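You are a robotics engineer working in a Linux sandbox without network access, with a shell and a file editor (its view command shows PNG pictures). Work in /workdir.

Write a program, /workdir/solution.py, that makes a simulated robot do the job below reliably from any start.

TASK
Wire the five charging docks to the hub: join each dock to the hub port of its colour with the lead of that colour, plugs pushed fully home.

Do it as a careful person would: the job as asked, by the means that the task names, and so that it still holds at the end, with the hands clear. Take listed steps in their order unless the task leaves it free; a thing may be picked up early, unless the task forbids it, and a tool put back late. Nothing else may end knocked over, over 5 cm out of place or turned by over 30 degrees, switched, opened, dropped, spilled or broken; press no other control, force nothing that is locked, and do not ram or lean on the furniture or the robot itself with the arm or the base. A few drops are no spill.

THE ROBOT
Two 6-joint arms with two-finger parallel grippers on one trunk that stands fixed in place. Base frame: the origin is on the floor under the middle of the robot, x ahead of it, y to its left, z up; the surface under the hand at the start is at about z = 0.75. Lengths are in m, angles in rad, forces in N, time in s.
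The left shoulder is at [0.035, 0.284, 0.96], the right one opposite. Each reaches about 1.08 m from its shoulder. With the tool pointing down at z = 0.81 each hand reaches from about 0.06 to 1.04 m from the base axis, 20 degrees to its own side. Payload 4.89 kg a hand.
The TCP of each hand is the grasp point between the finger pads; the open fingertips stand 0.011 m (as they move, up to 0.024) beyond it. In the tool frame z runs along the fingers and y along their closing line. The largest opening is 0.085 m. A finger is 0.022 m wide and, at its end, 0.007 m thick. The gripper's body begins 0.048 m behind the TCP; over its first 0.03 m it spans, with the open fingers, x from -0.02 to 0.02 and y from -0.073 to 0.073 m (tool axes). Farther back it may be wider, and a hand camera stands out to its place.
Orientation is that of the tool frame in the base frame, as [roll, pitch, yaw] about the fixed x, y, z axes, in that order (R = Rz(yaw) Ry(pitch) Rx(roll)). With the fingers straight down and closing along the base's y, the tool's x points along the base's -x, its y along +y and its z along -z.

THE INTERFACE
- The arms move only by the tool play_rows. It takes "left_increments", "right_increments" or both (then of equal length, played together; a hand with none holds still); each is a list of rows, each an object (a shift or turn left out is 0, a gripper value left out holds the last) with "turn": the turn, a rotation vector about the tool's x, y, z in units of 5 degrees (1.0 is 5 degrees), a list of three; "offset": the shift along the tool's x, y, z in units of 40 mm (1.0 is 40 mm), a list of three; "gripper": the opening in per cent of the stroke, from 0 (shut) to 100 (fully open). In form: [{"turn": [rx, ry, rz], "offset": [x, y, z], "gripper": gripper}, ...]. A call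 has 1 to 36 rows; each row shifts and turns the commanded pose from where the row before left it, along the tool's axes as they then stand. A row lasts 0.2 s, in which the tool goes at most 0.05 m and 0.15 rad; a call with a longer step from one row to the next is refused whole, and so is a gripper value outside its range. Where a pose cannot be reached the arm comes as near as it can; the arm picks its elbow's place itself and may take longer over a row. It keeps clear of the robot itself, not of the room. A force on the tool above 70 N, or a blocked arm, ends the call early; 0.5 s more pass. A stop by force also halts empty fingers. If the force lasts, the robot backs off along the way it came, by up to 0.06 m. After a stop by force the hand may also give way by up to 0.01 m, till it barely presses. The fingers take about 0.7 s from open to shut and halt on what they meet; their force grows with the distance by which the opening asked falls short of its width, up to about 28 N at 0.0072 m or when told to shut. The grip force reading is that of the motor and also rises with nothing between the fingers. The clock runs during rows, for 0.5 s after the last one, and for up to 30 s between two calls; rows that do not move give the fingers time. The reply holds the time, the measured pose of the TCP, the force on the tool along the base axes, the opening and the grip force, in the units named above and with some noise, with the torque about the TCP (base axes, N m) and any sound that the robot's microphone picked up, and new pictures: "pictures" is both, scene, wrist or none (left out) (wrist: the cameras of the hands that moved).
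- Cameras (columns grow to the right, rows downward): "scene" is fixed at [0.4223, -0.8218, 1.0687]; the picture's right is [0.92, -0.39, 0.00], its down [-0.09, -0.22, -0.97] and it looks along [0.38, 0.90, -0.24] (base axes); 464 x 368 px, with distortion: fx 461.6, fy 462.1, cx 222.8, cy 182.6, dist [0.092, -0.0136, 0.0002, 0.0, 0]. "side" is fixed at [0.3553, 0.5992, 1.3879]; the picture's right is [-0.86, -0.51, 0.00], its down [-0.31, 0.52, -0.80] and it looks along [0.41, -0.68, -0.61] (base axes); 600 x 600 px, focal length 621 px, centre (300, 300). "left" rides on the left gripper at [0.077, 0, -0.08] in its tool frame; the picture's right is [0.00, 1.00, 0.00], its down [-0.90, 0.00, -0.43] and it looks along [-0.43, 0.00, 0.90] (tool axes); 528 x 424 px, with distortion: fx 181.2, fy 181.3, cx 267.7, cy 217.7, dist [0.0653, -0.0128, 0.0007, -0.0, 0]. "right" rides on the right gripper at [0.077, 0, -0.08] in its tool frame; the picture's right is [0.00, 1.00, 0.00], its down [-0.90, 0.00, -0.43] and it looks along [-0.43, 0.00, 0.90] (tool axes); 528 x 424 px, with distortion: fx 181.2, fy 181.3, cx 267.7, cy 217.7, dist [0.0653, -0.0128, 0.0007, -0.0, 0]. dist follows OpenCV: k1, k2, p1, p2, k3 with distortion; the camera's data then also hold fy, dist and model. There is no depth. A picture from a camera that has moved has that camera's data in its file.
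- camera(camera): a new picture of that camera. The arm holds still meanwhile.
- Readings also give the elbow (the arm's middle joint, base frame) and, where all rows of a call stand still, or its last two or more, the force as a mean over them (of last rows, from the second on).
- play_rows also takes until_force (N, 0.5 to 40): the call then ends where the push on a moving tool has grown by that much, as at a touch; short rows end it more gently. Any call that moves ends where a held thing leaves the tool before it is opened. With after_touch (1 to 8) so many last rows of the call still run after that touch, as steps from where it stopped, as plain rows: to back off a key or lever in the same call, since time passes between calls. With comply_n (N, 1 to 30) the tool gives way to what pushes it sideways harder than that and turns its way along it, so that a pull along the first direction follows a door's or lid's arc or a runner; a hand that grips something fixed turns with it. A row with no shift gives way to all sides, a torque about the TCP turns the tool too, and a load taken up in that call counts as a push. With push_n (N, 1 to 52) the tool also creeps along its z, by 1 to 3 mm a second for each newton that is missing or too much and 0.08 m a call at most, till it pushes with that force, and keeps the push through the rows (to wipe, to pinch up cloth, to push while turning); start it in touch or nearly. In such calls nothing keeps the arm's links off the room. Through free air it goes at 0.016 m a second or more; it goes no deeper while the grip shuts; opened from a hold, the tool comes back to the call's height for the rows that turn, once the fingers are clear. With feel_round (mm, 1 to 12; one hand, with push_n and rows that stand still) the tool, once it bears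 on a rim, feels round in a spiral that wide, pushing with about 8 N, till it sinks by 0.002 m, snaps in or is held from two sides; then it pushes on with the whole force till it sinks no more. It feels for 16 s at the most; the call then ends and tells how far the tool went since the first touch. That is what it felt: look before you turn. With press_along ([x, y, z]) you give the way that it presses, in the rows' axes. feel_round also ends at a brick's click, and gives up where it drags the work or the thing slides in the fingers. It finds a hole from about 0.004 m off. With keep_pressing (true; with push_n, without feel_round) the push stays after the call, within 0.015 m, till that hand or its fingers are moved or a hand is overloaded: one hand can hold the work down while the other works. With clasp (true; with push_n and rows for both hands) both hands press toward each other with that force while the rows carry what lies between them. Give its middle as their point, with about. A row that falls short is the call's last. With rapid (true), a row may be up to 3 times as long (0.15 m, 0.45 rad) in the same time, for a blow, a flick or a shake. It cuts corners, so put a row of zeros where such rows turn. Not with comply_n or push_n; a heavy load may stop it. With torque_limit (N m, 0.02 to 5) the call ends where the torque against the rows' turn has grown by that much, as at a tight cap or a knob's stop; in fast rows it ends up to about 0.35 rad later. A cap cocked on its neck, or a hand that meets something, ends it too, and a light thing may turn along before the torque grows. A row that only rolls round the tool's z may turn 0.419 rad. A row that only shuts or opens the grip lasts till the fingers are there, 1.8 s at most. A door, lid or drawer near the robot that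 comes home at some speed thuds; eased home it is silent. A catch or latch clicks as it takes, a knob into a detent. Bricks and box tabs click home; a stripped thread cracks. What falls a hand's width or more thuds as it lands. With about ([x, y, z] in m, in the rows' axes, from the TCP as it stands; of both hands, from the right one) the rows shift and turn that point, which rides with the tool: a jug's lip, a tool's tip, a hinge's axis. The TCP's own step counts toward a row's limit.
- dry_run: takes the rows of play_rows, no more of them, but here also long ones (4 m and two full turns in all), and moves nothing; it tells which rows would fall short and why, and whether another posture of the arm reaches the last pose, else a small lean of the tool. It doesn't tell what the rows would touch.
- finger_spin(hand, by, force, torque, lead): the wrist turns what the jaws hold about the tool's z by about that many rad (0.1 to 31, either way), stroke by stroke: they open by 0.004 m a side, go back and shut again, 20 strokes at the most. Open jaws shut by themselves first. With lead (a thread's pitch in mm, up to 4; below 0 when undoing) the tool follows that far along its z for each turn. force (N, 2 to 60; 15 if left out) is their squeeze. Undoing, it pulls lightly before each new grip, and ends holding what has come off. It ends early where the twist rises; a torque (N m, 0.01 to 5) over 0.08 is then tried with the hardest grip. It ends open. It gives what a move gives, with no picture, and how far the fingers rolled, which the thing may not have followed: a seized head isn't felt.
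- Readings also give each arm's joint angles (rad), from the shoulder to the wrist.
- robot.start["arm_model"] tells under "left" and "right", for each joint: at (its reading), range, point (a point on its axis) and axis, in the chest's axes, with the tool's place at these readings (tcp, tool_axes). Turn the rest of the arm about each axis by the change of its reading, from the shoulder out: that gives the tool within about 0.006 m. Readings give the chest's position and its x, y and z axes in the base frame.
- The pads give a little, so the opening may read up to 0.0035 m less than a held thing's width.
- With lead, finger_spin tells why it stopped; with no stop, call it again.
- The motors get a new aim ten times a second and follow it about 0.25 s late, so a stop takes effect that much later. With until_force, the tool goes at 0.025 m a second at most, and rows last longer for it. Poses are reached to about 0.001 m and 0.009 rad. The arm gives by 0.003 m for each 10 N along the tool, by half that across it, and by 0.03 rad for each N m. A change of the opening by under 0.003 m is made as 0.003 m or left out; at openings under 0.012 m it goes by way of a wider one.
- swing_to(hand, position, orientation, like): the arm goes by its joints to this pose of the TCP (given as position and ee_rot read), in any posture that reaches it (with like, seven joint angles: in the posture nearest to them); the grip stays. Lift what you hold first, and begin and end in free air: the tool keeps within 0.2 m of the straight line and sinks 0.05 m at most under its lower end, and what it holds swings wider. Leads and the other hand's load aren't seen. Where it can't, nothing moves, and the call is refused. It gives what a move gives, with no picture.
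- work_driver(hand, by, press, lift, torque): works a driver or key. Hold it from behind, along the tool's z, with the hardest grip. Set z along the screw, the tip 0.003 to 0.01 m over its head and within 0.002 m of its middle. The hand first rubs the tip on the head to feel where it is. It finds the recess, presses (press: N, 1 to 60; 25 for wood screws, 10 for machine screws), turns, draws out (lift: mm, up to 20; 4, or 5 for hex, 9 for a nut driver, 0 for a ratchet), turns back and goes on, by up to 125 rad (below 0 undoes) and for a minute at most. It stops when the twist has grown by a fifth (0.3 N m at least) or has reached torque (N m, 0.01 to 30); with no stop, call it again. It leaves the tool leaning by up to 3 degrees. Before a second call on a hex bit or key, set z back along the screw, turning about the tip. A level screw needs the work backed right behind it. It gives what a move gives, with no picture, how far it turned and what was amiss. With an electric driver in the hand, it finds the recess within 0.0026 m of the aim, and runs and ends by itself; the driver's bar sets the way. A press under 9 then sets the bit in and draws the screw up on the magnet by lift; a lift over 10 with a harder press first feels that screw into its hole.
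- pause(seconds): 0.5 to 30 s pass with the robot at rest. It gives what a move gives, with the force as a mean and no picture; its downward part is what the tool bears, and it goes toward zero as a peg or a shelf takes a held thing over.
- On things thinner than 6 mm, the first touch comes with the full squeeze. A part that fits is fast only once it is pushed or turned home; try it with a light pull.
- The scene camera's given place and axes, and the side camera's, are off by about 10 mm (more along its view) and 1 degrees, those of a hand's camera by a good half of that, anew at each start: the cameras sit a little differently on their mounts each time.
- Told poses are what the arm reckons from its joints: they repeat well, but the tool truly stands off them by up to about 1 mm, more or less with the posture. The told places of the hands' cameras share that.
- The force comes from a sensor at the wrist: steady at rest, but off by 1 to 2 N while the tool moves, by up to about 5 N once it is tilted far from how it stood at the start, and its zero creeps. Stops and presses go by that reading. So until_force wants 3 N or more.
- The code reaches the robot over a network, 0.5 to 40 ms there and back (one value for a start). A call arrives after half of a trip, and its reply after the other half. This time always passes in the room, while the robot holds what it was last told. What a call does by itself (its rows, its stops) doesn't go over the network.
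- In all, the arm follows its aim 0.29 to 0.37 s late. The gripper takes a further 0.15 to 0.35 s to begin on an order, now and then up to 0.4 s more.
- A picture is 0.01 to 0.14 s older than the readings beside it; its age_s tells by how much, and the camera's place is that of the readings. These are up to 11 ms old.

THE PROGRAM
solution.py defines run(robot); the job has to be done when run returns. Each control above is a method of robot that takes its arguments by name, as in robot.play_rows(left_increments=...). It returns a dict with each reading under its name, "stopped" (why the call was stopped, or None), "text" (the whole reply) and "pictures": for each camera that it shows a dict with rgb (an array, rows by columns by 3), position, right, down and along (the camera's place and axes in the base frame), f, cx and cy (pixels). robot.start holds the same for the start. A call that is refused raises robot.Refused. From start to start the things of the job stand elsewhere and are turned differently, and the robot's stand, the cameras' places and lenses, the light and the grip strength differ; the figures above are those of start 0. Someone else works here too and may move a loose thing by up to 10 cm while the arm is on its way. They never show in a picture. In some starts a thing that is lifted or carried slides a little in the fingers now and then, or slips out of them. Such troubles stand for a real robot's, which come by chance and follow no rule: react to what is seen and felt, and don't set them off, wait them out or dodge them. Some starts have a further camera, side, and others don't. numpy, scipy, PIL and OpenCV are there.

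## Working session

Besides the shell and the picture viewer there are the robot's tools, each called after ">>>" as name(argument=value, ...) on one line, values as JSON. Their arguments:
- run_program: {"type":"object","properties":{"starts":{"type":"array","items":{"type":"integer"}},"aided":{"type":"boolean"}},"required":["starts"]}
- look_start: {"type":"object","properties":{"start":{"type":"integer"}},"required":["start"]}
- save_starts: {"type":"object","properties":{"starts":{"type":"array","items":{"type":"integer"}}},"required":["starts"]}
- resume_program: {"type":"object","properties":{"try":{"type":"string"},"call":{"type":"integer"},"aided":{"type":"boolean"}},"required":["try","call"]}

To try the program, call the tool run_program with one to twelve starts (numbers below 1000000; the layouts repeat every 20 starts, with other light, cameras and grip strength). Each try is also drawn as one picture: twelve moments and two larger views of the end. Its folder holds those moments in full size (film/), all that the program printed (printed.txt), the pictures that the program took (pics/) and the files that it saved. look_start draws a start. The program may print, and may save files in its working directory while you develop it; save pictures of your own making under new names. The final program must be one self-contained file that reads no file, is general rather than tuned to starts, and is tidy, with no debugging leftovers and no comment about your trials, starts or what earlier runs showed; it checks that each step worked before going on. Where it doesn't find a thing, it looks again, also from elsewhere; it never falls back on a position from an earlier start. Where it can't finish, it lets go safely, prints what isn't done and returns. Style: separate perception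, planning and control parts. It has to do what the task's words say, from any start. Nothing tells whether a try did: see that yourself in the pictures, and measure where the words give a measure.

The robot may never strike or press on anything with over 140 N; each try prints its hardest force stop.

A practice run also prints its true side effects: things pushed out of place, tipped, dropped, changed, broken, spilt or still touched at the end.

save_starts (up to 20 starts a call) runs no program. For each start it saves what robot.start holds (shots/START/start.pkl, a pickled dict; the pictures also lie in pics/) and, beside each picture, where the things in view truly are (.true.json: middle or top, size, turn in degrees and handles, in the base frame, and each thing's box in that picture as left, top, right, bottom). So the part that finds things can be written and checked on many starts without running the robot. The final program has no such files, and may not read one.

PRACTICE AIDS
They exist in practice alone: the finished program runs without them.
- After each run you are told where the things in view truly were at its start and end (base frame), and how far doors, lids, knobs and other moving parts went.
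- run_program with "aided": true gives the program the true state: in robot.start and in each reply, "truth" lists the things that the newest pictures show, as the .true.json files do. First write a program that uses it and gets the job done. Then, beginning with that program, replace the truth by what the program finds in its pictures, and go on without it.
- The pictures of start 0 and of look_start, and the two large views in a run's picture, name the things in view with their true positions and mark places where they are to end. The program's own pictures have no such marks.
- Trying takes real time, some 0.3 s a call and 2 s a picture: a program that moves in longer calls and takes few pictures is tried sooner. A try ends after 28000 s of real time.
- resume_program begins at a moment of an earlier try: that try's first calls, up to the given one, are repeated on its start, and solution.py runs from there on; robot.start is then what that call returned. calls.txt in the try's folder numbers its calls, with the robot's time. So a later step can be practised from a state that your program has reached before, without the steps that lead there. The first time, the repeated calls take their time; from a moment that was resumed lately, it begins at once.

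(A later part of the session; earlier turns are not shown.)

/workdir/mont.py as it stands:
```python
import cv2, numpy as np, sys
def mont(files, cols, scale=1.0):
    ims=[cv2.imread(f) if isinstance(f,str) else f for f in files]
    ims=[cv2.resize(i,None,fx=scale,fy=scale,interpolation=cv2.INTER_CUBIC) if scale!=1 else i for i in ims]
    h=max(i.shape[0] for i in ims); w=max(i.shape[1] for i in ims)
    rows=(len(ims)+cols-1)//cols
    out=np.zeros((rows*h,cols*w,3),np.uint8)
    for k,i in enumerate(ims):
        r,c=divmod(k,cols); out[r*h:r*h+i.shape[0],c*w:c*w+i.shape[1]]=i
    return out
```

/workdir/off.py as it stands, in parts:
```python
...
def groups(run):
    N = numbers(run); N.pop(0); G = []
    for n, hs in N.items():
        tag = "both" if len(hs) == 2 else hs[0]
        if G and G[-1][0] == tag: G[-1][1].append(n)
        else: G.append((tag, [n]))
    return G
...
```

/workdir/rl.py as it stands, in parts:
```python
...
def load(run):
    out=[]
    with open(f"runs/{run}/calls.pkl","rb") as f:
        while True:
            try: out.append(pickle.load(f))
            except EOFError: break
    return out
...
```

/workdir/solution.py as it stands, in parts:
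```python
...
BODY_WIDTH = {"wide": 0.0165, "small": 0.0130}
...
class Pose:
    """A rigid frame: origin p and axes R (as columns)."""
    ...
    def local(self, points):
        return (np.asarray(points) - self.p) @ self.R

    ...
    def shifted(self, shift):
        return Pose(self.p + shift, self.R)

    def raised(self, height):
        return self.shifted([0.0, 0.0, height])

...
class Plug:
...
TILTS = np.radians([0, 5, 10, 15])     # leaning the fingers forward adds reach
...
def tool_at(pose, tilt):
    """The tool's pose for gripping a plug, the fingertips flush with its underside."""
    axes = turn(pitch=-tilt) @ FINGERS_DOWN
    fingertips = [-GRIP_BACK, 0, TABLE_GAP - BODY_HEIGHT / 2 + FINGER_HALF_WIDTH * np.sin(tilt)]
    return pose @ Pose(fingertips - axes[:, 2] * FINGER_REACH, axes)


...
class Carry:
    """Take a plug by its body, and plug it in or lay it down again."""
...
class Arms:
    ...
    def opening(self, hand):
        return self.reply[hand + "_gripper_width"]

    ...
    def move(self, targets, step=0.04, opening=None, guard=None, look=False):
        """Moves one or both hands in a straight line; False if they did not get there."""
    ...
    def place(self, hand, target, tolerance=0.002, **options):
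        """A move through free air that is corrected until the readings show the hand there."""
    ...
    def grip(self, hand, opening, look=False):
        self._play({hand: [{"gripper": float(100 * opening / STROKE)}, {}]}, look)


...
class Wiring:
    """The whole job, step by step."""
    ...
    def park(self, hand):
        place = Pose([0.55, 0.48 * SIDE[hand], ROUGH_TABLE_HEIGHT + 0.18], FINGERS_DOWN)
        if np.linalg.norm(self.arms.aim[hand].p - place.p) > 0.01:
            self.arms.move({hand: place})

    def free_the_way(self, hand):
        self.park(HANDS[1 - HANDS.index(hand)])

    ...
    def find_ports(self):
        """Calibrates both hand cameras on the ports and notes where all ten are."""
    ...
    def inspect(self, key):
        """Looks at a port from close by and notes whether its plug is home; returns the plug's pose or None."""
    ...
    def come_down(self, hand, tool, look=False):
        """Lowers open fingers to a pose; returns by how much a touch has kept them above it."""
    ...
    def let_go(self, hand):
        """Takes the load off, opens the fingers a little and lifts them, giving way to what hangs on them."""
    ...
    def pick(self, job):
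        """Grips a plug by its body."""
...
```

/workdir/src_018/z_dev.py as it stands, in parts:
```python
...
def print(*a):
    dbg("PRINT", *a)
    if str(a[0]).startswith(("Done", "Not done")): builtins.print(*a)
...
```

```bash
cd /workdir && ls runs/026_start214/pics | tail -90 | tr '\n' ' '; echo; cat runs/026_start214/pics/$(ls runs/026_start214/pics | grep json | tail -1); echo; cat src/z_dev.py; cat build.sh; cat rl.py
```

```text
424_right.json 424_right.png 425_left.json 425_left.png 425_right.json 425_right.png 427_left.json 427_left.png 427_right.json 427_right.png 429_left.json 429_left.png 430_left.json 430_left.png 443_left.json 443_left.png 443_right.json 443_right.png 444_left.json 444_left.png 444_right.json 444_right.png 445_left.json 445_left.png 445_right.json 445_right.png 446_left.json 446_left.png 446_right.json 446_right.png 447_left.json 447_left.png 447_right.json 447_right.png 449_left.json 449_left.png 449_right.json 449_right.png 451_left.json 451_left.png 454_left.json 454_left.png 455_left.json 455_left.png 457_left.json 457_left.png 478_left.json 478_left.png 479_left.json 479_left.png 481_right.json 481_right.png 482_right.json 482_right.png 483_right.json 483_right.png 484_right.json 484_right.png 485_right.json 485_right.png 486_right.json 486_right.png 487_right.json 487_right.png 488_right.json 488_right.png 489_right.json 489_right.png 490_right.json 490_right.png 491_right.json 491_right.png 492_right.json 492_right.png 493_right.json 493_right.png 494_right.json 494_right.png 496_left.json 496_left.png 497_left.json 497_left.png 498_left.json 498_left.png 499_left.json 499_left.png 500_left.json 500_left.png 502_left.json 502_left.png 
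{"position": [0.7669, 0.2426, 0.902], "right": [-0.0032, 1.0, -0.0031], "down": [0.735, 0.0045, 0.6779], "along": [0.6779, -0.0001, -0.735], "f": 181.2, "cx": 267.7, "cy": 217.7, "fy": 181.3, "dist": [0.0653, -0.0128, 0.0007, -0.0, 0], "model": "radial", "age_s": 0.02}


# ---- development wrapper (not part of the final program) ----
import pickle, time, functools, traceback, builtins
np.set_printoptions(precision=1, suppress=True, linewidth=200)
_LOG = open("log.txt", "w"); _T = {}; _N = [0]; _clock = [0.0]
def dbg(*a):
    builtins.print("[%d %.0f]" % (_N[0], _clock[0]), *a, file=_LOG, flush=True)
def print(*a):
    dbg("PRINT", *a)
    if str(a[0]).startswith(("Done", "Not done")): builtins.print(*a)
def _pp(p): return "(%.1f %.1f %.1f | y%.1f p%.1f r%.1f)" % (*(p.p * 1e3), *np.degrees([p.yaw, p.pitch, p.roll]))
def _tr(key):
    t = _T.get("%s %s plug" % (key[1], key[0]))
    if not t: return "T?"
    y = np.radians(t["yaw"] + 90); c = np.array(t["centre"]) + np.array([np.cos(y), np.sin(y), 0]) * (0.013 if key[1] == "wide" else 0.014)
    return "T(%.0f %.0f %.0f | y%.0f t%.0f h%.0f)" % (*(c * 1e3), t["yaw"] + 90, t["tilt"], 1e3 * np.diff(t["foot_top_z"])[0])
class _Spy:
    def __init__(s, robot):
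        s.r = robot; s.start = robot.start; s.Refused = robot.Refused; s.f = open("calls.pkl", "wb"); s._save("start", {}, robot.start)
    def _save(s, name, kw, rep):
        for t in rep.get("truth", []) or []: _T[t["name"]] = t
        d = dict(rep); d["pictures"] = {k: {**v, "rgb": cv2.imencode(".png", v["rgb"], [16, 1])[1]} for k, v in (rep.get("pictures") or {}).items()}
        pickle.dump((name, kw, d), s.f); s.f.flush()
    def __getattr__(s, name):
        def call(**kw):
            rep = getattr(s.r, name)(**kw); _N[0] += 1; _clock[0] = rep.get("clock", _clock[0]); s._save(name, kw, rep)
            if rep.get("stopped"): dbg("STOP", rep["stopped"][:75], [rep.get(h + "_ft_force") for h in HANDS])
            if rep.get("heard"): dbg("HEARD", rep["heard"])
            return rep
        return call
def _wrap(cls, name, after=None, before=None):
    f = getattr(cls, name) if cls else globals()[name]
    @functools.wraps(f)
    def g(*a, **k):
        if before: before(*a, **k)
        r = f(*a, **k)
        if after: after(r, *a, **k)
        return r
    setattr(cls, name, g) if cls else globals().__setitem__(name, g)
_fit = [0]
_wrap(None, "fit_plug", lambda r, *a, **k: _fit.__setitem__(0, r[2]))
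_wrap(None, "calibrate", lambda r, S, row: dbg("calib", len(S), None if r is None else (r[0] * 1e3, len(r[1]), np.mean(list(r[1].values()), 0)[[0, 2]] * 1e3)))
_B = open("bench.pkl", "wb"); _W = []
def _lead(L): return L.colour[0] + str(len(L.points) * 5) + "".join(" -" if p is None else " P" if p.in_port else " (%.0f %.0f %.0f y%.0f p%.0f r%.0f f%.2f)" % (*(p.pose.p * 1e3 - [0, 0, 750]), *np.degrees([p.pose.yaw, p.pose.pitch, p.pose.roll]), p.misfit) for p in L.plugs.values())
def _pl(p): return None if p is None else dict(colour=p.colour, kind=p.kind, pose=(p.pose.p, p.pose.R), width=p.width, misfit=p.misfit, in_port=p.in_port)
def _survey(b, s, *a):
    dbg("SURVEY", len(b.views), " | ".join(_lead(L) for L in b.leads.values() if len(L.anchored) < 2 or not L.whole), "X", " ".join(x.upper[0] + ">" + x.lower[0] for x in b.crossings))
    pickle.dump(dict(n=_N[0], nviews=len(b.views), mount=s.arms.mount, row=(s.row.p, s.row.R), table=s.table, ports={h: {k: p.p for k, p in v.items()} for h, v in s.ports.items()}, seated=set(s.seated), last=s.last_lifted, snapped=set(s.snapped), outcomes={c: [o.name for o in v] for c, v in s.outcomes.items()},
        leads={c: (L.points, {k: _pl(p) for k, p in L.plugs.items()}) for c, L in b.leads.items()}, crossings=[(x.lower, x.upper, x.point) for x in b.crossings], truth=dict(_T)), _B); _B.flush()
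_wrap(Wiring, "survey", _survey)
def _job(s, j):
    if isinstance(j, Draw): dbg("DRAW", j.colour, j.hand, _pp(j.pinch), "by", j.shift[:2] * 1e3, "lift", j.lift)
    else: dbg("CARRY", j.plug.kind, j.plug.colour, _pp(j.plug.pose), j.hand, "tilt%.0f open%.0f" % (np.degrees(j.tilt), j.opening * 1e3), "-> port" if j.to_port else "-> spot", _pp(j.spot))
    pickle.dump(dict(n=_N[0], job=dict(colour=j.colour, pinch=(j.pinch.p, j.pinch.R), shift=j.shift) if isinstance(j, Draw) else dict(key=j.plug.key, at=j.plug.pose.p, spot=j.spot.p, to_port=j.to_port)), _B); _B.flush()
_wrap(Wiring, "do", before=_job)
_wrap(Wiring, "locate", lambda r, s, h, p, *a: dbg("  locate", _pp(r), "f%.2f" % _fit[0], _tr(p.key), "w%.1f" % (1e3 * s.arms.opening(h))))
_E = [None]
_wrap(None, "body_ends", lambda r, *a: _E.__setitem__(0, r))
_wrap(None, "find_cord", lambda r, *a: dbg("  cord", r))
_wrap(Wiring, "come_down", lambda r, *a, **k: r and dbg("  short %.1f" % (r * 1e3)))
_wrap(Arms, "grip", lambda r, s, h, o, **k: o == 0 and dbg("  grip %.1f" % (1e3 * s.opening(h))))
_wrap(Wiring, "has_slid", lambda r, s, j, hold: dbg("  slid", r, _E[0] - hold.edges, _pp(s.arms.pose(j.hand) @ hold.pose), _tr(j.plug.key)))
_F = []
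_wrap(Arms, "move", lambda r, s, t, **k: _F.append((s.pose(list(t)[0]).p[0] * 1e3, s.force(list(t)[0]), s.heard("snap"))))
_wrap(Wiring, "push", lambda r, s, *a: dbg("  push", r, " ".join("%.1f:%.0f%s" % (x, -f[0], "*" * n) for x, f, n in _F), "lat", _F[-1][1][1:]), lambda *a: _F.clear())
_wrap(None, "fit_seated_plug", lambda r, v, key, port: dbg("  seat", key, None if r is None else round(-port.local(r.p)[0] * 1e3, 1), r and round(np.degrees(r.yaw), 1), "f%.2f" % _fit[0], _tr(key)))
_run = run
def run(robot):
    t = time.time()
    try: _run(_Spy(robot))
    except Exception: dbg(traceback.format_exc()); raise
    dbg("real", round(time.time() - t), "cpu", round(time.process_time()))
#!/bin/bash
cd /workdir; cat src/a_head.py src/b_perception.py src/c_planning.py src/d_control.py > core.py
cp core.py solution.py; [ "$1" = final ] || cat src/z_dev.py >> solution.py
python3 -m py_compile solution.py
import pickle, cv2, numpy as np, sys
from mont import mont
def load(run):
    out=[]
    with open(f"runs/{run}/calls.pkl","rb") as f:
        while True:
            try: out.append(pickle.load(f))
            except EOFError: break
    return out
def pic(call, cam):
    p=call[2]["pictures"][cam]; return {**p,"rgb":cv2.imdecode(p["rgb"],1)}
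def show(calls, nums, name, cols=3, scale=1.0, cams=("left","right","scene","side"), crop=None):
    ims=[]
    for n in nums:
        for cam in calls[n][2]["pictures"]:
            if cam in cams:
                im=pic(calls[n],cam)["rgb"][...,::-1].copy()
                if crop: im=im[crop[0]:crop[1],crop[2]:crop[3]].copy()
                cv2.putText(im,f"{n} {cam}",(4,14),0,0.45,(255,255,255),1); ims.append(im)
    cv2.imwrite(f"v/{name}.png",mont(ims,cols,scale))
if __name__=="__main__":
    c=load(sys.argv[1]); show(c,[int(x) for x in sys.argv[3].split(",")],sys.argv[2],int(sys.argv[4]) if len(sys.argv)>4 else 3, float(sys.argv[5]) if len(sys.argv)>5 else 1.0)
```

```bash
cd /workdir && cat > t23.py <<'EOF'
import json, glob, cv2, numpy as np
from mont import mont
run="runs/026_start214/pics"
plugs={"blue":0.045,"yellow":0.135,"red":0.225}
ims=[]
for n in range(494,503):
    for f in glob.glob(f"{run}/{n}_left.json"):
        j=json.load(open(f)); im=cv2.imread(f[:-4]+"png")
        P=np.array(j["position"]); R=np.array([j["right"],j["down"],j["along"]])
        name=min(plugs,key=lambda c:abs(plugs[c]-P[1]))
        q=R@(np.array([0.893,plugs[name],0.788])-P)
        x,y=int(j["cx"]+j["f"]*q[0]/q[2]),int(j["cy"]+j["fy"]*q[1]/q[2])
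        c=cv2.resize(im[y-35:y+35,x-35:x+35],None,fx=6,fy=6,interpolation=cv2.INTER_CUBIC)
        cv2.putText(c,f"{n} {name}",(4,18),0,0.6,(255,255,255),2); ims.append(c); print(n,name,P)
cv2.imwrite("v/s214.png",mont(ims,3,1.0))
EOF
python3 t23.py; grep -h "seat ('[a-z]*', 'small')" runs/*/log.txt | grep -o "T([0-9]* " | sort | uniq -c; grep -h "seat ('[a-z]*', 'wide')" runs/*/log.txt | grep -o "T([0-9]* " | sort | uniq -c; sed -n 1309,1326p solution.py
```

```text
496 blue [0.7677 0.0263 0.9023]
497 blue [0.7677 0.0631 0.9028]
498 yellow [0.7677 0.1174 0.9022]
499 yellow [0.7674 0.1527 0.9021]
500 red [0.7676 0.2066 0.9018]
502 red [0.7669 0.2426 0.902 ]
      2 T(871 
      3 T(872 
      2 T(893 
      1 T(896 
     18 T(899 
    408 T(900 
      2 T(874 
      3 T(887 
      4 T(899 
    420 T(900 
class Wiring:
    """The whole job, step by step."""

    MAX_JOBS = 70
    SEARCH = ((0, 0), (0, 1), (0, -1), (1, 0), (-1, 0))     # aims at a port, in steps across and upward
    HOME, HOME_IF_PROVEN = 0.0012, 0.0025                   # a plug that stands out less looks home
    PUSH_AT_MOUTH, PUSH_AFTER_SNAP, HARDEST_PUSH = 22, 26, 48

    def __init__(self, robot):
        self.arms = Arms(robot)
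        self.reach = {hand: Reach(robot.start, hand) for hand in HANDS}
        self.row = None
        self.ports, self.table = {}, {}     # by hand, as that hand's own camera measured them
        self.seated, self.snapped, self.last_lifted = set(), set(), None
        self.outcomes = {colour: [] for colour in COLOURS}      # since that lead's last plug went home

    # ---- looking ---------------------------------------------------------------------
```

View /workdir/v/s214.png

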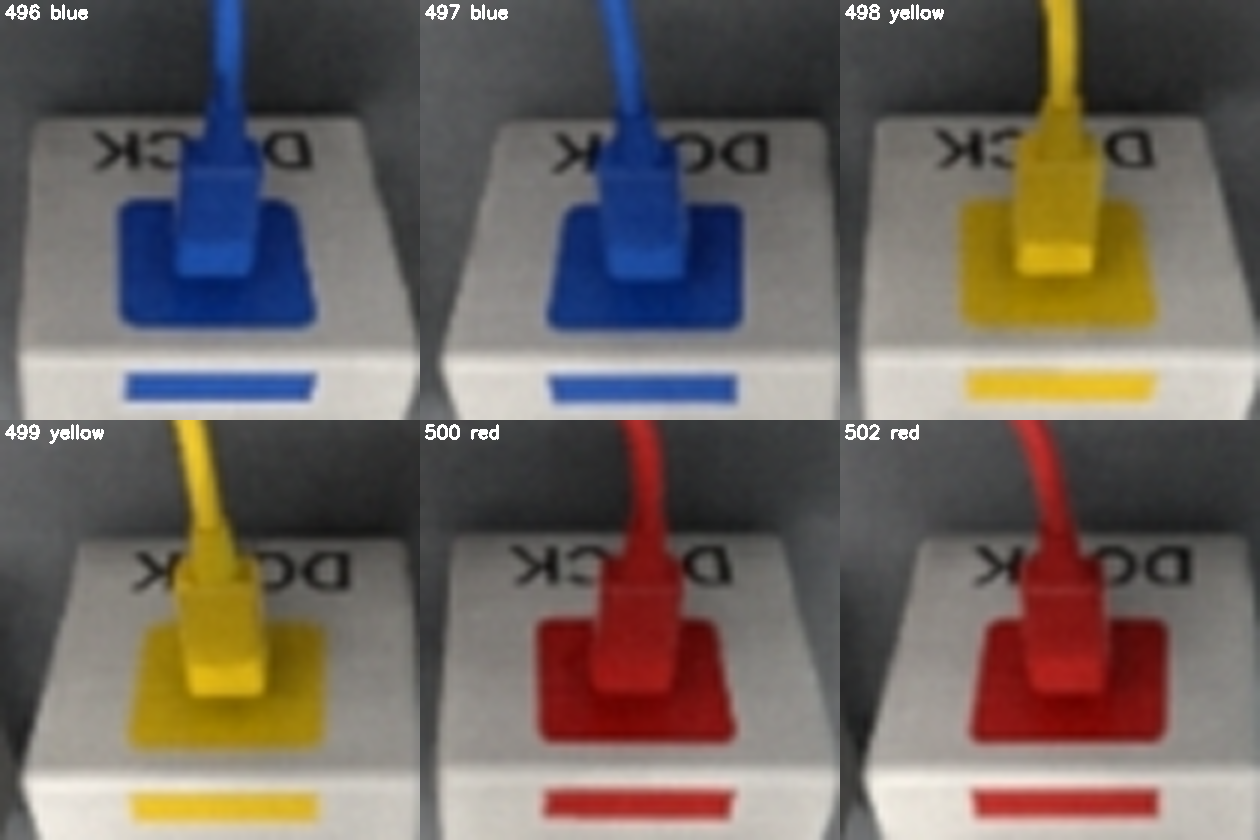

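```bash
cd /workdir && python3 - <<'EOF'
import glob,re
for f in sorted(glob.glob("runs/*/log.txt")):
    L=open(f).read().split("\n"); seen=set()
    for i,l in enumerate(L):
        if "seat (" in l and "T(899" in l:
            key=re.search(r"\('(\w+)', '(\w+)'\)",l).groups()
            print(f.split("/")[1], l.strip()[:110])
            if key not in seen:
                seen.add(key)
                for k in range(i-1,max(i-6,0),-1):
                    if " push " in L[k]: print("      ",L[k].strip()[-200:]); break
EOF
```

```text
009_start0 [525 1172]   seat ('blue', 'small') 1.7 f0.10 T(899 95 786 | y0 t96 h13)
       [520 1164]   push True 878.9:0 880.5:1 881.5:4 881.9:7 882.0:10 882.1:14 882.4:21 884.9:17 885.0:20 887.5:17* 887.6:21 lat [3.8 0.6]
009_start0 [548 1227]   seat ('blue', 'small') 1.9 f0.10 T(899 95 786 | y0 t96 h13)
009_start0 [574 1266]   seat ('blue', 'small') 0.6 f0.10 T(899 95 787 | y0 t94 h12)
009_start1 [427 869]   seat ('red', 'small') 1.1 f0.11 T(899 275 787 | y0 t94 h12)
009_start1 [435 887]   seat ('red', 'small') 0.4 f0.10 T(899 275 787 | y0 t94 h12)
009_start1 [447 911]   seat ('red', 'small') 0.6 f0.10 T(899 275 787 | y0 t94 h12)
009_start9 [1002 2342]   seat ('blue', 'small') 0.4 f0.11 T(899 95 787 | y0 t92 h11)
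       [994 2329]   push True 879.9:1 881.9:-0 882.4:2 883.9:4 884.2:6 885.0:8 886.3:10 887.1:10 888.9:13* 888.9:15 889.0:24 lat [2.7 2.2]
009_start9 [1012 2363]   seat ('blue', 'small') 0.2 f0.12 T(899 95 787 | y0 t92 h11)
009_start9 [1013 2365]   seat ('yellow', 'small') -0.1 f0.11 T(899 184 788 | y2 t91 h10)
010_start0 [67 1510]   seat ('blue', 'small') 1.0 -0.3 f0.11 T(899 95 787 | y0 t94 h12)
012_start2 [439 874]   seat ('orange', 'small') -0.4 -2.1 f0.13 T(899 -354 788 | y-1 t90 h8)
       [433 864]   push True 875.9:1 876.9:3 877.4:5 878.6:10 879.2:10 879.8:13 880.7:16 880.8:20 884.9:11* 885.2:18 lat [-2.   2.1]
012_start6 [386 768]   seat ('blue', 'small') 1.5 -0.0 f0.09 T(899 95 786 | y0 t95 h13)
       [381 761]   push True 878.4:2 879.2:4 879.7:6 880.6:9 881.1:13 882.8:12 884.8:12* 884.9:17 lat [2.8 2.5]
012_start6 [396 790]   seat ('blue', 'small') 1.1 -0.5 f0.09 T(899 95 786 | y0 t95 h13)
013_start14 [156 313]   seat ('orange', 'wide') 1.4 0.3 f0.09 T(899 -175 788 | y0 t92 h9)
       [151 306]   push True 877.5:5 877.9:10 879.0:11 879.1:14 880.7:15 883.2:10* 883.7:13 883.8:18 lat [-1.4  4.3]
013_start14 [403 782]   seat ('blue', 'small') -2.5 0.3 f0.11 T(899 45 789 | y0 t85 h12)
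       [398 776]   push True 876.6:5 877.5:8 877.8:10 878.8:13 879.7:14 882.4:11* 882.6:15 882.7:21 lat [4.1 4.5]
013_start14 [408 793]   seat ('orange', 'wide') 1.8 0.9 f0.09 T(899 -175 788 | y1 t91 h9)
013_start14 [413 804]   seat ('blue', 'small') -2.5 0.6 f0.11 T(899 45 789 | y0 t85 h12)
014_start14 [1 314]   seat ('orange', 'wide') 1.2 1.1 f0.10 T(899 -175 788 | y0 t92 h9)
015_start1 [611 1196]   seat ('orange', 'wide') 0.9 4.3 f0.07 T(899 -125 788 | y4 t90 h9)
       [597 1174]   push True 872.7:2 873.8:3 874.6:6 875.5:7 876.6:10 877.9:9 879.2:9 880.7:11* 880.9:14 881.0:21 881.0:24 881.1:31 lat [-3.1  3.3]
015_start14 [315 603]   seat ('red', 'small') 1.0 -0.4 f0.11 T(899 225 787 | y0 t94 h11)
       [309 594]   push True 879.3:3 879.8:4 880.8:8 881.8:11 882.0:14 882.7:17 885.2:13* 886.1:17 886.2:21 886.3:24 886.6:30 lat [3.9 5.1]
015_start14 [530 1018]   seat ('red', 'small') 0.5 -0.2 f0.14 T(899 225 787 | y0 t94 h11)
016_start9 [664 1368]   seat ('green', 'small') -0.8 -1.8 f0.09 T(899 -264 788 | y-2 t90 h9)
       [654 1352]   push True 874.4:1 875.6:4 876.6:6 877.4:8 878.0:10 879.6:10 880.9:10 882.2:10* 883.0:14 883.1:18 883.1:22 883.2:28 lat [-1.4  4.4]
```

```bash
cd /workdir && cp solution.py solution_final.py && sed -n 331,356p solution.py && sed -n 866,884p solution.py && sed -n 949,977p solution.py && sed -n 1019,1031p solution.py && sed -n 1475,1503p solution.py && tail -3 runs/026_start214/calls.txt
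```

```text
class Plug:
    colour: str
    kind: str
    pose: Pose
    width: float
    misfit: float       # root mean square difference between the model's outline and the pictures
    in_port: bool = False

    @property
    def key(self):
        return self.colour, self.kind

    @property
    def on_side(self):
        return abs(np.sin(self.pose.roll)) > 0.75

    @property
    def span(self):
        """What fingers that come from above close on."""
        return BODY_HEIGHT if self.on_side else BODY_WIDTH[self.kind]


BOX_CORNERS = grid([-1.0, 1.0], [-1.0, 1.0], [-1.0, 1.0])
GOOD_FIT, POOR_FIT = 0.21, 0.25




@dataclass
class Carry:
    """Take a plug by its body, and plug it in or lay it down again."""
    plug: Plug
    hand: str
    tilt: float
    opening: float
    to_port: bool
    cost: float
    spot: Pose = None       # where to lay it down, also if plugging in fails

    @property
    def colour(self):
        return self.plug.colour


@dataclass
    def _inserters(self, key):
        """The hands and tilts that can push a plug into this port."""
        port = self.ports[key]
        poses = port.slid(x=0.005), port.slid(x=-0.012, z=CARRY_HEIGHT - SLOT_HEIGHT)
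        return [(hand, tilt) for tilt in TILTS for hand in HANDS
                if all(self.reach[hand].covers(tool_at(pose, tilt)) for pose in poses)]

    def _carries(self, lead, plug):
        """The ways to take a plug with the fingers clear of everything else."""
        pose = as_gripped(plug.pose, self.row.p[2])
        if plug.misfit > GOOD_FIT or abs(pose.yaw) > MAX_YAW or abs(pose.pitch) > 0.45:
            return
        grip = Pose(pose.apply([-GRIP_BACK, 0, 0]), turn(pose.yaw))
        rest = replace(lead, points=lead.from_end(plug.kind)[20:], plugs={**lead.plugs, plug.kind: None}, pieces=())
        obstacles = np.vstack([self._foreign(lead), outline(rest)])
        opening = plug.span + np.clip(0.005 + 2 * finger_room(grip, plug.span + 0.007, obstacles), 0.005, 0.009)
        room = finger_room(grip, opening, obstacles)
        if room < 0 and not plug.in_port:
            return
        inserters = self._inserters(plug.key)
        for hand in HANDS:
            for tilt in TILTS:
                tool = tool_at(pose, tilt)
                if (self.reach[hand].covers(tool) and self.reach[hand].covers(tool.raised(CARRY_HEIGHT))
                        and (plug.in_port or self._clears_housings(tool, opening))):
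                    to_port = (hand, tilt) in inserters and not plug.on_side and abs(pose.pitch) < 0.25
                    yield Carry(plug, hand, tilt, opening, to_port,
                                (not to_port) + 2 * tilt + 0.2 * (room < 0.003) - 0.1 * SIDE[hand] * pose.p[1])

    def _carry(self, lead):
        """The best plug of a lead to carry next, or None."""
        jobs = []
        for kind in self._leading_kinds(lead):
            if lead.plugs[kind] is not None:
                apart = self._apart(lead, kind)
                jobs += [(job.cost + 10 * max(0.08 - apart, 0) + apart, job)
                         for job in self._carries(lead, lead.plugs[kind])]
        job = min(jobs, key=lambda pair: pair[0], default=(0, None))[1]
        return job and replace(job, spot=self._free_spot(job))

    # ---- unhooking two leads ---------------------------------------------------------

    def locate(self, hand, plug, guess, usable):
        """A plug's pose from the newest picture of this hand."""
        pose = find_again(self.arms.view(hand), plug, guess, usable)
        if pose is None:
            raise Setback("the plug is not where it was seen")
        return pose

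    def pick(self, job):
        """Grips a plug by its body."""
        arms, hand, plug = self.arms, job.hand, job.plug
        pose = as_gripped(plug.pose, self.table[hand])
        arms.place(hand, tool_at(pose, job.tilt).raised(CARRY_HEIGHT), opening=job.opening, look=True)
        if not plug.in_port:
            pose = self.locate(hand, plug, pose, View.unhidden)
        short = self.come_down(hand, tool_at(pose, job.tilt), look=True)
        for _ in range(0 if plug.in_port else 2):
            pose = self.locate(hand, plug, pose, View.in_frame)
            tool = tool_at(pose, job.tilt).raised(short)
            off = arms.pose(hand).inverse() @ tool
            if np.linalg.norm(off.p[:2]) < 0.0015 and abs(off.yaw) < 0.12:
                break
            arms.move({hand: tool}, step=0.003, guard=6, look=True)
        along, _, up = tool_at(pose, job.tilt).p @ pose.R - arms.pose(hand).p @ pose.R
        arms.grip(hand, 0.0, look=True)
        if abs(arms.opening(hand) - plug.span) > 0.0013:
            raise Setback("the fingers did not close on the plug alone")
        held = tool_at(Pose([0, 0, 0]), job.tilt).inverse().slid(x=along, z=up)
        return Hold(held, body_ends(arms.view(hand), plug.colour, arms.pose(hand) @ held, plug.span))

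448 871.6 s play_rows
449 872.7 s play_rows
450 876.6 s play_rows
```

```bash
cd /workdir && cp solution_final.py solution.py && cat >> solution.py <<'EOF'


def run(robot):
    key = ("yellow", "small")
    w = Wiring(robot); arms = w.arms
    def truth():
        return [(t["centre"], t["yaw"], t["tilt"]) for t in arms.reply.get("truth", []) or [] if t["name"] == "small yellow plug"]
    w.find_ports()
    pose = w.inspect(key)
    port = w.ports["left"][key]
    print("seen gap mm %.2f" % (-1e3 * port.local(pose.p)[0]), truth())
    job = Carry(Plug(*key, pose, BODY_WIDTH["small"], 0.1, True), "left", TILTS[0], 0.02, True, 0.0)
    w.free_the_way("left")
    hold = w.pick(job)
    print("gripped", truth())
    start, idle = arms.aim["left"], arms.force("left")
    for travel in 0.001 * np.arange(1, 20):
        arms.move({"left": start.shifted(port.R[:, 0] * travel)}, step=0.002, look=True)
        force = (idle - arms.force("left")) @ port.R[:, 0]
        print("tcp x %.1f force %.0f heard %s" % (1e3 * arms.pose("left").p[0], force, arms.reply.get("heard")), truth())
        if force > 45:
            break
    w.let_go("left")
    w.inspect(key)
    print("released", truth())
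    w.park("left")
EOF
python3 -m py_compile solution.py && grep -n "^TILTS" solution.py
```

```text
716:TILTS = np.radians([0, 5, 10, 15])     # leaning the fingers forward adds reach
```

>>> resume_program(try="026_start214", call=450, aided=true)

```text
start 214: the program crashed; ended at 893 s after 6 calls; force stops 0; side effects: none; picture: runs/027_start214/film.png
truly, at the start (base frame, m): blue charging lead middle [0.606, 0.212, 0.752]; wide blue plug middle [0.727, 0.173, 0.754], turned -92.0 degrees; small blue plug middle [0.728, 0.243, 0.754], turned -92.0 degrees; red charging lead middle [0.704, -0.041, 0.752]; wide red plug middle [0.821, -0.091, 0.754], turned -97.0 degrees; small red plug middle [0.829, -0.021, 0.754], turned -97.0 degrees; orange charging lead middle [0.7, -0.09, 0.753]; wide orange plug middle [0.822, -0.055, 0.754], turned -90.0 degrees; small orange plug middle [0.821, -0.125, 0.754], turned -90.0 degrees; yellow charging lead middle [0.668, -0.248, 0.752]; wide yellow plug middle [0.794, -0.236, 0.754], turned -69.0 degrees; small yellow plug middle [0.768, -0.171, 0.754], turned -69.0 degrees; green charging lead middle [0.642, -0.428, 0.752]; wide green plug middle [0.749, -0.359, 0.754], turned -73.0 degrees; small green plug middle [0.768, -0.427, 0.754], turned -73.0 degrees; docked smartwatch middle [0.948, -0.315, 0.814], turned -90.0 degrees
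truly, at the end (base frame, m): blue charging lead middle [0.772, -0.046, 0.769]; wide blue plug middle [0.887, -0.135, 0.788], turned -90.0 degrees; small blue plug middle [0.886, 0.045, 0.788], turned -90.0 degrees; red charging lead middle [0.8, 0.064, 0.769]; wide red plug middle [0.887, -0.095, 0.788], turned -91.0 degrees; small red plug middle [0.886, 0.225, 0.788], turned -90.0 degrees; orange charging lead middle [0.778, -0.29, 0.771]; wide orange plug middle [0.887, -0.175, 0.788], turned -90.0 degrees; small orange plug middle [0.886, -0.405, 0.788], turned -90.0 degrees; yellow charging lead middle [0.773, 0.035, 0.768]; wide yellow plug middle [0.887, -0.055, 0.788], turned -90.0 degrees; small yellow plug middle [0.885, 0.134, 0.788], turned -88.0 degrees; green charging lead middle [0.768, -0.261, 0.767]; wide green plug middle [0.887, -0.215, 0.788], turned -90.0 degrees; small green plug middle [0.886, -0.315, 0.788], turned -90.0 degrees; docked smartwatch middle [0.948, 0.225, 0.814], turned -90.0 degrees
Traceback (most recent call last):
  File "solution.py", line 1670, in run
    w.find_ports()
    ~~~~~~~~~~~~^^
  File "solution.py", line 1354, in find_ports
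    row, points = self.find_rough_row()
                  ~~~~~~~~~~~~~~~~~~~^^
  File "solution.py", line 1350, in find_rough_row
    raise Setback("the row of ports was not found")
<run_path>.Setback: the row of ports was not found
```

```bash
cd /workdir && md5sum solution.py solution_final.py core.py && sed -n 714,756p solution_final.py && sed -n 1212,1376p solution_final.py
```

```text
ca140b20315deae3e26efb0657bba130  solution.py
d93fa6052ef0da1be140174e0df9949b  solution_final.py
d93fa6052ef0da1be140174e0df9949b  core.py
# ======================================================================================

TILTS = np.radians([0, 5, 10, 15])     # leaning the fingers forward adds reach
GRIP_BACK = 0.015                      # the pads' middle lies this far behind the body's front
TABLE_GAP = 0.0007                     # between the fingertips and the table
CARRY_HEIGHT = 0.064                   # of a carried plug above the table
STAGE_BACK = 0.075                     # from the ports, where a held plug is looked at
PINCH_OPENING = 0.014                  # of the fingers as they come down around a cord
PLUG_ROOM = 0.034                      # wanted between the middle of a grip and other leads
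STIFFNESS = 3.2                        # of a lead's bends, against its friction on the table
FRICTIONS = (0.55, 1.0, 1.8)           # a draw should work with any of these factors on that friction
NODES, STEP = 25, 0.015                # of the model of a lead that is drawn
MAX_YAW = 2.5                          # of the hand


def tool_at(pose, tilt):
    """The tool's pose for gripping a plug, the fingertips flush with its underside."""
    axes = turn(pitch=-tilt) @ FINGERS_DOWN
    fingertips = [-GRIP_BACK, 0, TABLE_GAP - BODY_HEIGHT / 2 + FINGER_HALF_WIDTH * np.sin(tilt)]
    return pose @ Pose(fingertips - axes[:, 2] * FINGER_REACH, axes)


def tool_on_cord(pose):
    """The tool's pose for pinching a cord that runs along a pose's x."""
    return pose @ Pose([0, 0, FINGER_REACH + TABLE_GAP - CORD_RADIUS], FINGERS_DOWN)


def as_gripped(pose, table):
    """A plug's pose once the pads have squared it: flat on the table unless it clearly is not.

    A cord readily lifts a plug's rear, but hardly its tip, so the latter takes more to be believed.
    """
    pitch = 0.0 if -0.25 < pose.pitch < 0.04 else pose.pitch
    grip = pose.apply([-GRIP_BACK, 0, 0])
    if not pitch and grip[2] - table - BODY_HEIGHT / 2 < 0.0035:
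        grip[2] = table + BODY_HEIGHT / 2
    return Pose(grip, turn(pose.yaw, pitch)).slid(x=GRIP_BACK)


def tool_in_row(row, x, y, z, yaw=0.0, tilt=0.0, roll=0.0):
    return row @ Pose([x, y, z], turn(roll=roll) @ turn(yaw, -tilt) @ FINGERS_DOWN)


class Arms:
    """Moves the hands to poses and keeps track of what they were last told."""

    MAX_ROWS, MAX_TURN = 35, 0.14      # a call keeps one more row for settling before a picture

    def __init__(self, robot):
        self.robot, self.reply = robot, robot.start
        self.aim = {hand: self.pose(hand) for hand in HANDS}
        self.mount = {hand: np.zeros(6) for hand in HANDS}

    def pose(self, hand):
        return Pose(self.reply[hand + "_position"], turn(*self.reply[hand + "_ee_rot"][::-1]))

    def force(self, hand):
        return np.array(self.reply[hand + "_ft_force"])

    def opening(self, hand):
        return self.reply[hand + "_gripper_width"]

    def heard(self, *sounds):
        return any(sound in str(self.reply.get("heard", "")) for sound in sounds)

    def view(self, hand):
        pictures = self.reply.get("pictures") or {}
        if hand not in pictures:
            pictures = self.robot.camera(camera=hand)["pictures"]
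        return View(pictures[hand], self.mount[hand], self.opening(hand) > 0.07)

    def _fell_short(self, hand):
        """Whether a hand could not follow its rows, by the robot's word or by more than lag and give explain."""
        off, load = self.aim[hand].inverse() @ self.pose(hand), np.linalg.norm(self.force(hand))
        return (f"{hand} hand out of reach" in self.reply["text"]
                or np.linalg.norm(off.p) > 0.015 + 0.0005 * load
                or Rotation.from_matrix(off.R).magnitude() > 0.045 + 0.001 * load)

    def _play(self, rows, look, **options):
        """Plays rows for one or both hands; False if they were refused, stopped or fell short."""
        try:
            self.reply = self.robot.play_rows(**{hand + "_increments": rows[hand] for hand in rows},
                                              pictures="wrist" if look else "none", **options)
            astray = [hand for hand in rows if self.reply["stopped"] or self._fell_short(hand)]
        except self.robot.Refused:
            self.reply = self.robot.pause(seconds=0.5)
            astray = list(rows)
        self.aim.update({hand: self.pose(hand) for hand in astray})
        return not astray

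    def _row(self, hand, target, left):
        """The next of so many equal rows to a target; it takes up what rounding left of the last one."""
        rest = self.aim[hand].inverse() @ target
        offset = np.round(rest.p / left / 0.04, 3)
        spin = np.round(np.degrees(Rotation.from_matrix(rest.R).as_rotvec()) / left / 5, 3)
        self.aim[hand] = self.aim[hand] @ Pose(offset * 0.04, Rotation.from_rotvec(np.radians(spin * 5)).as_matrix())
        return {"offset": offset.tolist(), "turn": spin.tolist()}

    def move(self, targets, step=0.04, opening=None, guard=None, look=False):
        """Moves one or both hands in a straight line; False if they did not get there."""
        count = 1
        for hand, target in targets.items():
            rest = self.aim[hand].inverse() @ target
            count = max(count, int(np.ceil(np.linalg.norm(rest.p) / step)),
                        int(np.ceil(Rotation.from_matrix(rest.R).magnitude() / self.MAX_TURN)))
        options = {} if guard is None else {"until_force": guard}
        for first in range(count, 0, -self.MAX_ROWS):
            lefts = range(first, max(first - self.MAX_ROWS, 0), -1)
            settle = look and lefts[-1] == 1
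            rows = {hand: [self._row(hand, target, left) for left in lefts] + [{}] * settle
                    for hand, target in targets.items()}
            if opening is not None and first == count:
                for hand in rows:
                    rows[hand][0]["gripper"] = float(100 * opening / STROKE)
            if not self._play(rows, settle, **options):
                return False
        return True

    def place(self, hand, target, tolerance=0.002, **options):
        """A move through free air that is corrected until the readings show the hand there."""
        for _ in range(3):
            if not self.move({hand: target}, **options):
                return False
            error = np.linalg.norm(self.pose(hand).p - target.p)
            if error < tolerance:
                break
            self.aim[hand] = Pose(self.pose(hand).p, self.aim[hand].R)
        return error < 0.002

    def grip(self, hand, opening, look=False):
        self._play({hand: [{"gripper": float(100 * opening / STROKE)}, {}]}, look)


@dataclass
class Hold:
    """A plug in the fingers: its pose in the tool's frame and its edges in the hand's picture."""
    pose: Pose
    edges: np.ndarray


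class Wiring:
    """The whole job, step by step."""

    MAX_JOBS = 70
    SEARCH = ((0, 0), (0, 1), (0, -1), (1, 0), (-1, 0))     # aims at a port, in steps across and upward
    HOME, HOME_IF_PROVEN = 0.0012, 0.0025                   # a plug that stands out less looks home
    PUSH_AT_MOUTH, PUSH_AFTER_SNAP, HARDEST_PUSH = 22, 26, 48

    def __init__(self, robot):
        self.arms = Arms(robot)
        self.reach = {hand: Reach(robot.start, hand) for hand in HANDS}
        self.row = None
        self.ports, self.table = {}, {}     # by hand, as that hand's own camera measured them
        self.seated, self.snapped, self.last_lifted = set(), set(), None
        self.outcomes = {colour: [] for colour in COLOURS}      # since that lead's last plug went home

    # ---- looking ---------------------------------------------------------------------

    def park(self, hand):
        place = Pose([0.55, 0.48 * SIDE[hand], ROUGH_TABLE_HEIGHT + 0.18], FINGERS_DOWN)
        if np.linalg.norm(self.arms.aim[hand].p - place.p) > 0.01:
            self.arms.move({hand: place})

    def free_the_way(self, hand):
        self.park(HANDS[1 - HANDS.index(hand)])

    def look_from(self, poses):
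        self.arms.move({hand: self.reach[hand].nearest(pose) for hand, pose in poses.items()},
                       opening=STROKE, look=True)
        return [self.arms.view(hand) for hand in poses]

    def find_rough_row(self):
        """Looks ahead from several places until the row of ports shows."""
        views = []
        for ahead in (0.72, 0.80, 0.62):
            for shift in (-0.1, 0.1):
                views += self.look_from({hand: Pose([ahead, 0.24 * SIDE[hand] + shift, ROUGH_TABLE_HEIGHT + 0.15],
                                                    turn(pitch=-0.5) @ FINGERS_DOWN) for hand in HANDS})
            found = find_row(views)
            if found is not None:
                return found
        raise Setback("the row of ports was not found")

    def find_ports(self):
        """Calibrates both hand cameras on the ports and notes where all ten are."""
        row, points = self.find_rough_row()
        sightings, measured = {hand: [] for hand in HANDS}, {}
        for extra in (0.0, 0.07, 0.14):
            for hand in HANDS:
                self.free_the_way(hand)
                middle = row.local([row.p[0], 0, 0])[1]
                end = SIDE[hand] * (np.max(SIDE[hand] * row.local(points)[:, 1]) + extra)
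                for pose in calibration_poses(row.slid(x=-extra / 7), middle, end):
                    sightings[hand] += find_slots(self.look_from({hand: pose})[0])
                result = calibrate(sightings[hand], row)
                if result is not None and len(result[1]) >= 3:
                    self.arms.mount[hand], measured[hand] = result
            if len(measured) == 2 and len({**measured["left"], **measured["right"]}) == len(KEYS):
                break
        else:
            raise Setback("not all ports were found")
        row = row_frame(list({**measured["left"], **measured["right"]}.values()))
        self.row = row.slid(y=row.local([0, 0, 0])[1])
        for hand, other in (HANDS, HANDS[::-1]):
            self.ports[hand] = {key: Pose(point, self.row.R)
                                for key, point in {**measured[other], **measured[hand]}.items()}
            self.table[hand] = row_frame(list(measured[hand].values())).p[2]
```

```bash
cd /workdir && cp solution_final.py solution.py && cat >> solution.py <<'EOF'


def run(robot):
    """Practice probe only: push the small yellow plug of one finished try harder."""
    w = Wiring(robot); arms = w.arms
    def truth():
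        return [(t["centre"], t["yaw"], t["tilt"]) for t in arms.reply.get("truth", []) or [] if t["name"] == "small yellow plug"]
    plug = Pose([0.8995, 0.1347, 0.788])
    tool = tool_at(plug, 0.0)
    arms.place("left", tool.raised(0.08), opening=0.022, look=True)
    print("before", truth())
    w.come_down("left", tool, look=True)
    arms.grip("left", 0.0, look=True)
    print("gripped %.1f" % (1e3 * arms.opening("left")), arms.reply.get("heard"), truth())
    start, idle = arms.aim["left"], arms.force("left")
    for travel in 0.001 * np.arange(1, 20):
        arms.move({"left": start.shifted([travel, 0, 0])}, step=0.002, look=True)
        force = (idle - arms.force("left"))[0]
        print("tcp x %.1f force %.0f heard %s" % (1e3 * arms.pose("left").p[0], force, arms.reply.get("heard")), truth())
        if force > 45:
            break
    w.table["left"] = 0.75
    w.let_go("left")
    arms.move({"left": arms.aim["left"].raised(0.01)}, look=True)
    print("released", truth())
    w.park("left")
EOF
python3 -m py_compile solution.py
```

```text
(no output)
```

>>> resume_program(try="026_start214", call=450, aided=true)

```text
start 214: the program ran to its end; ended at 919 s after 30 calls; force stops 0; side effects: none; picture: runs/028_start214/film.png
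truly, at the start (base frame, m): blue charging lead middle [0.606, 0.212, 0.752]; wide blue plug middle [0.727, 0.173, 0.754], turned -92.0 degrees; small blue plug middle [0.728, 0.243, 0.754], turned -92.0 degrees; red charging lead middle [0.704, -0.041, 0.752]; wide red plug middle [0.821, -0.091, 0.754], turned -97.0 degrees; small red plug middle [0.829, -0.021, 0.754], turned -97.0 degrees; orange charging lead middle [0.7, -0.09, 0.753]; wide orange plug middle [0.822, -0.055, 0.754], turned -90.0 degrees; small orange plug middle [0.821, -0.125, 0.754], turned -90.0 degrees; yellow charging lead middle [0.668, -0.248, 0.752]; wide yellow plug middle [0.794, -0.236, 0.754], turned -69.0 degrees; small yellow plug middle [0.768, -0.171, 0.754], turned -69.0 degrees; green charging lead middle [0.642, -0.428, 0.752]; wide green plug middle [0.749, -0.359, 0.754], turned -73.0 degrees; small green plug middle [0.768, -0.427, 0.754], turned -73.0 degrees; docked smartwatch middle [0.948, -0.315, 0.814], turned -90.0 degrees
truly, at the end (base frame, m): blue charging lead middle [0.772, -0.046, 0.769]; wide blue plug middle [0.887, -0.135, 0.788], turned -90.0 degrees; small blue plug middle [0.886, 0.045, 0.788], turned -90.0 degrees; red charging lead middle [0.8, 0.064, 0.769]; wide red plug middle [0.887, -0.095, 0.788], turned -91.0 degrees; small red plug middle [0.886, 0.225, 0.788], turned -90.0 degrees; orange charging lead middle [0.778, -0.29, 0.771]; wide orange plug middle [0.887, -0.175, 0.788], turned -90.0 degrees; small orange plug middle [0.886, -0.405, 0.788], turned -90.0 degrees; yellow charging lead middle [0.774, 0.036, 0.768]; wide yellow plug middle [0.887, -0.055, 0.788], turned -90.0 degrees; small yellow plug middle [0.886, 0.135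, 0.788], turned -90.0 degrees; green charging lead middle [0.768, -0.261, 0.767]; wide green plug middle [0.887, -0.215, 0.788], turned -90.0 degrees; small green plug middle [0.886, -0.315, 0.788], turned -90.0 degrees; docked smartwatch middle [0.948, -0.405, 0.814], turned -90.0 degrees
before [([0.885, 0.134, 0.788], -88.0, 91)]
gripped 13.3 None [([0.885, 0.135, 0.788], -90.0, 91)]
tcp x 884.8 force 2 heard None [([0.885, 0.135, 0.788], -90.0, 91)]
tcp x 884.8 force 4 heard None [([0.885, 0.135, 0.788], -90.0, 91)]
tcp x 884.9 force 8 heard None [([0.885, 0.135, 0.788], -90.0, 91)]
tcp x 885.0 force 11 heard None [([0.886, 0.135, 0.788], -90.0, 90)]
tcp x 885.1 force 14 heard None [([0.886, 0.135, 0.788], -90.0, 90)]
tcp x 885.4 force 17 heard None [([0.886, 0.135, 0.788], -90.0, 90)]
tcp x 885.4 force 18 heard None [([0.886, 0.135, 0.788], -90.0, 90)]
tcp x 885.4 force 23 heard None [([0.886, 0.135, 0.788], -90.0, 90)]
tcp x 885.6 force 28 heard None [([0.886, 0.135, 0.788], -90.0, 90)]
tcp x 885.7 force 30 heard None [([0.886, 0.135, 0.788], -90.0, 90)]
tcp x 885.9 force 31 heard None [([0.886, 0.135, 0.788], -90.0, 90)]
tcp x 886.3 force 33 heard None [([0.886, 0.135, 0.788], -90.0, 90)]
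tcp x 887.3 force 33 heard None [([0.886, 0.135, 0.788], -90.0, 90)]
tcp x 888.1 force 33 heard None [([0.886, 0.135, 0.788], -90.0, 90)]
tcp x 888.9 force 33 heard None [([0.886, 0.135, 0.788], -90.0, 90)]
tcp x 889.1 force 39 heard None [([0.886, 0.135, 0.788], -90.0, 90)]
tcp x 889.1 force 39 heard None [([0.886, 0.135, 0.788], -90.0, 90)]
tcp x 889.1 force 45 heard None [([0.886, 0.135, 0.788], -90.0, 90)]
released [([0.886, 0.135, 0.788], -90.0, 90)]
```

```bash
cd /workdir && cp solution.py probe214.py && cp solution_final.py solution.py && md5sum solution.py runs/026_start214/solution.py runs/025_start200/solution.py
```

```text
d93fa6052ef0da1be140174e0df9949b  solution.py
d93fa6052ef0da1be140174e0df9949b  runs/026_start214/solution.py
d93fa6052ef0da1be140174e0df9949b  runs/025_start200/solution.py
```

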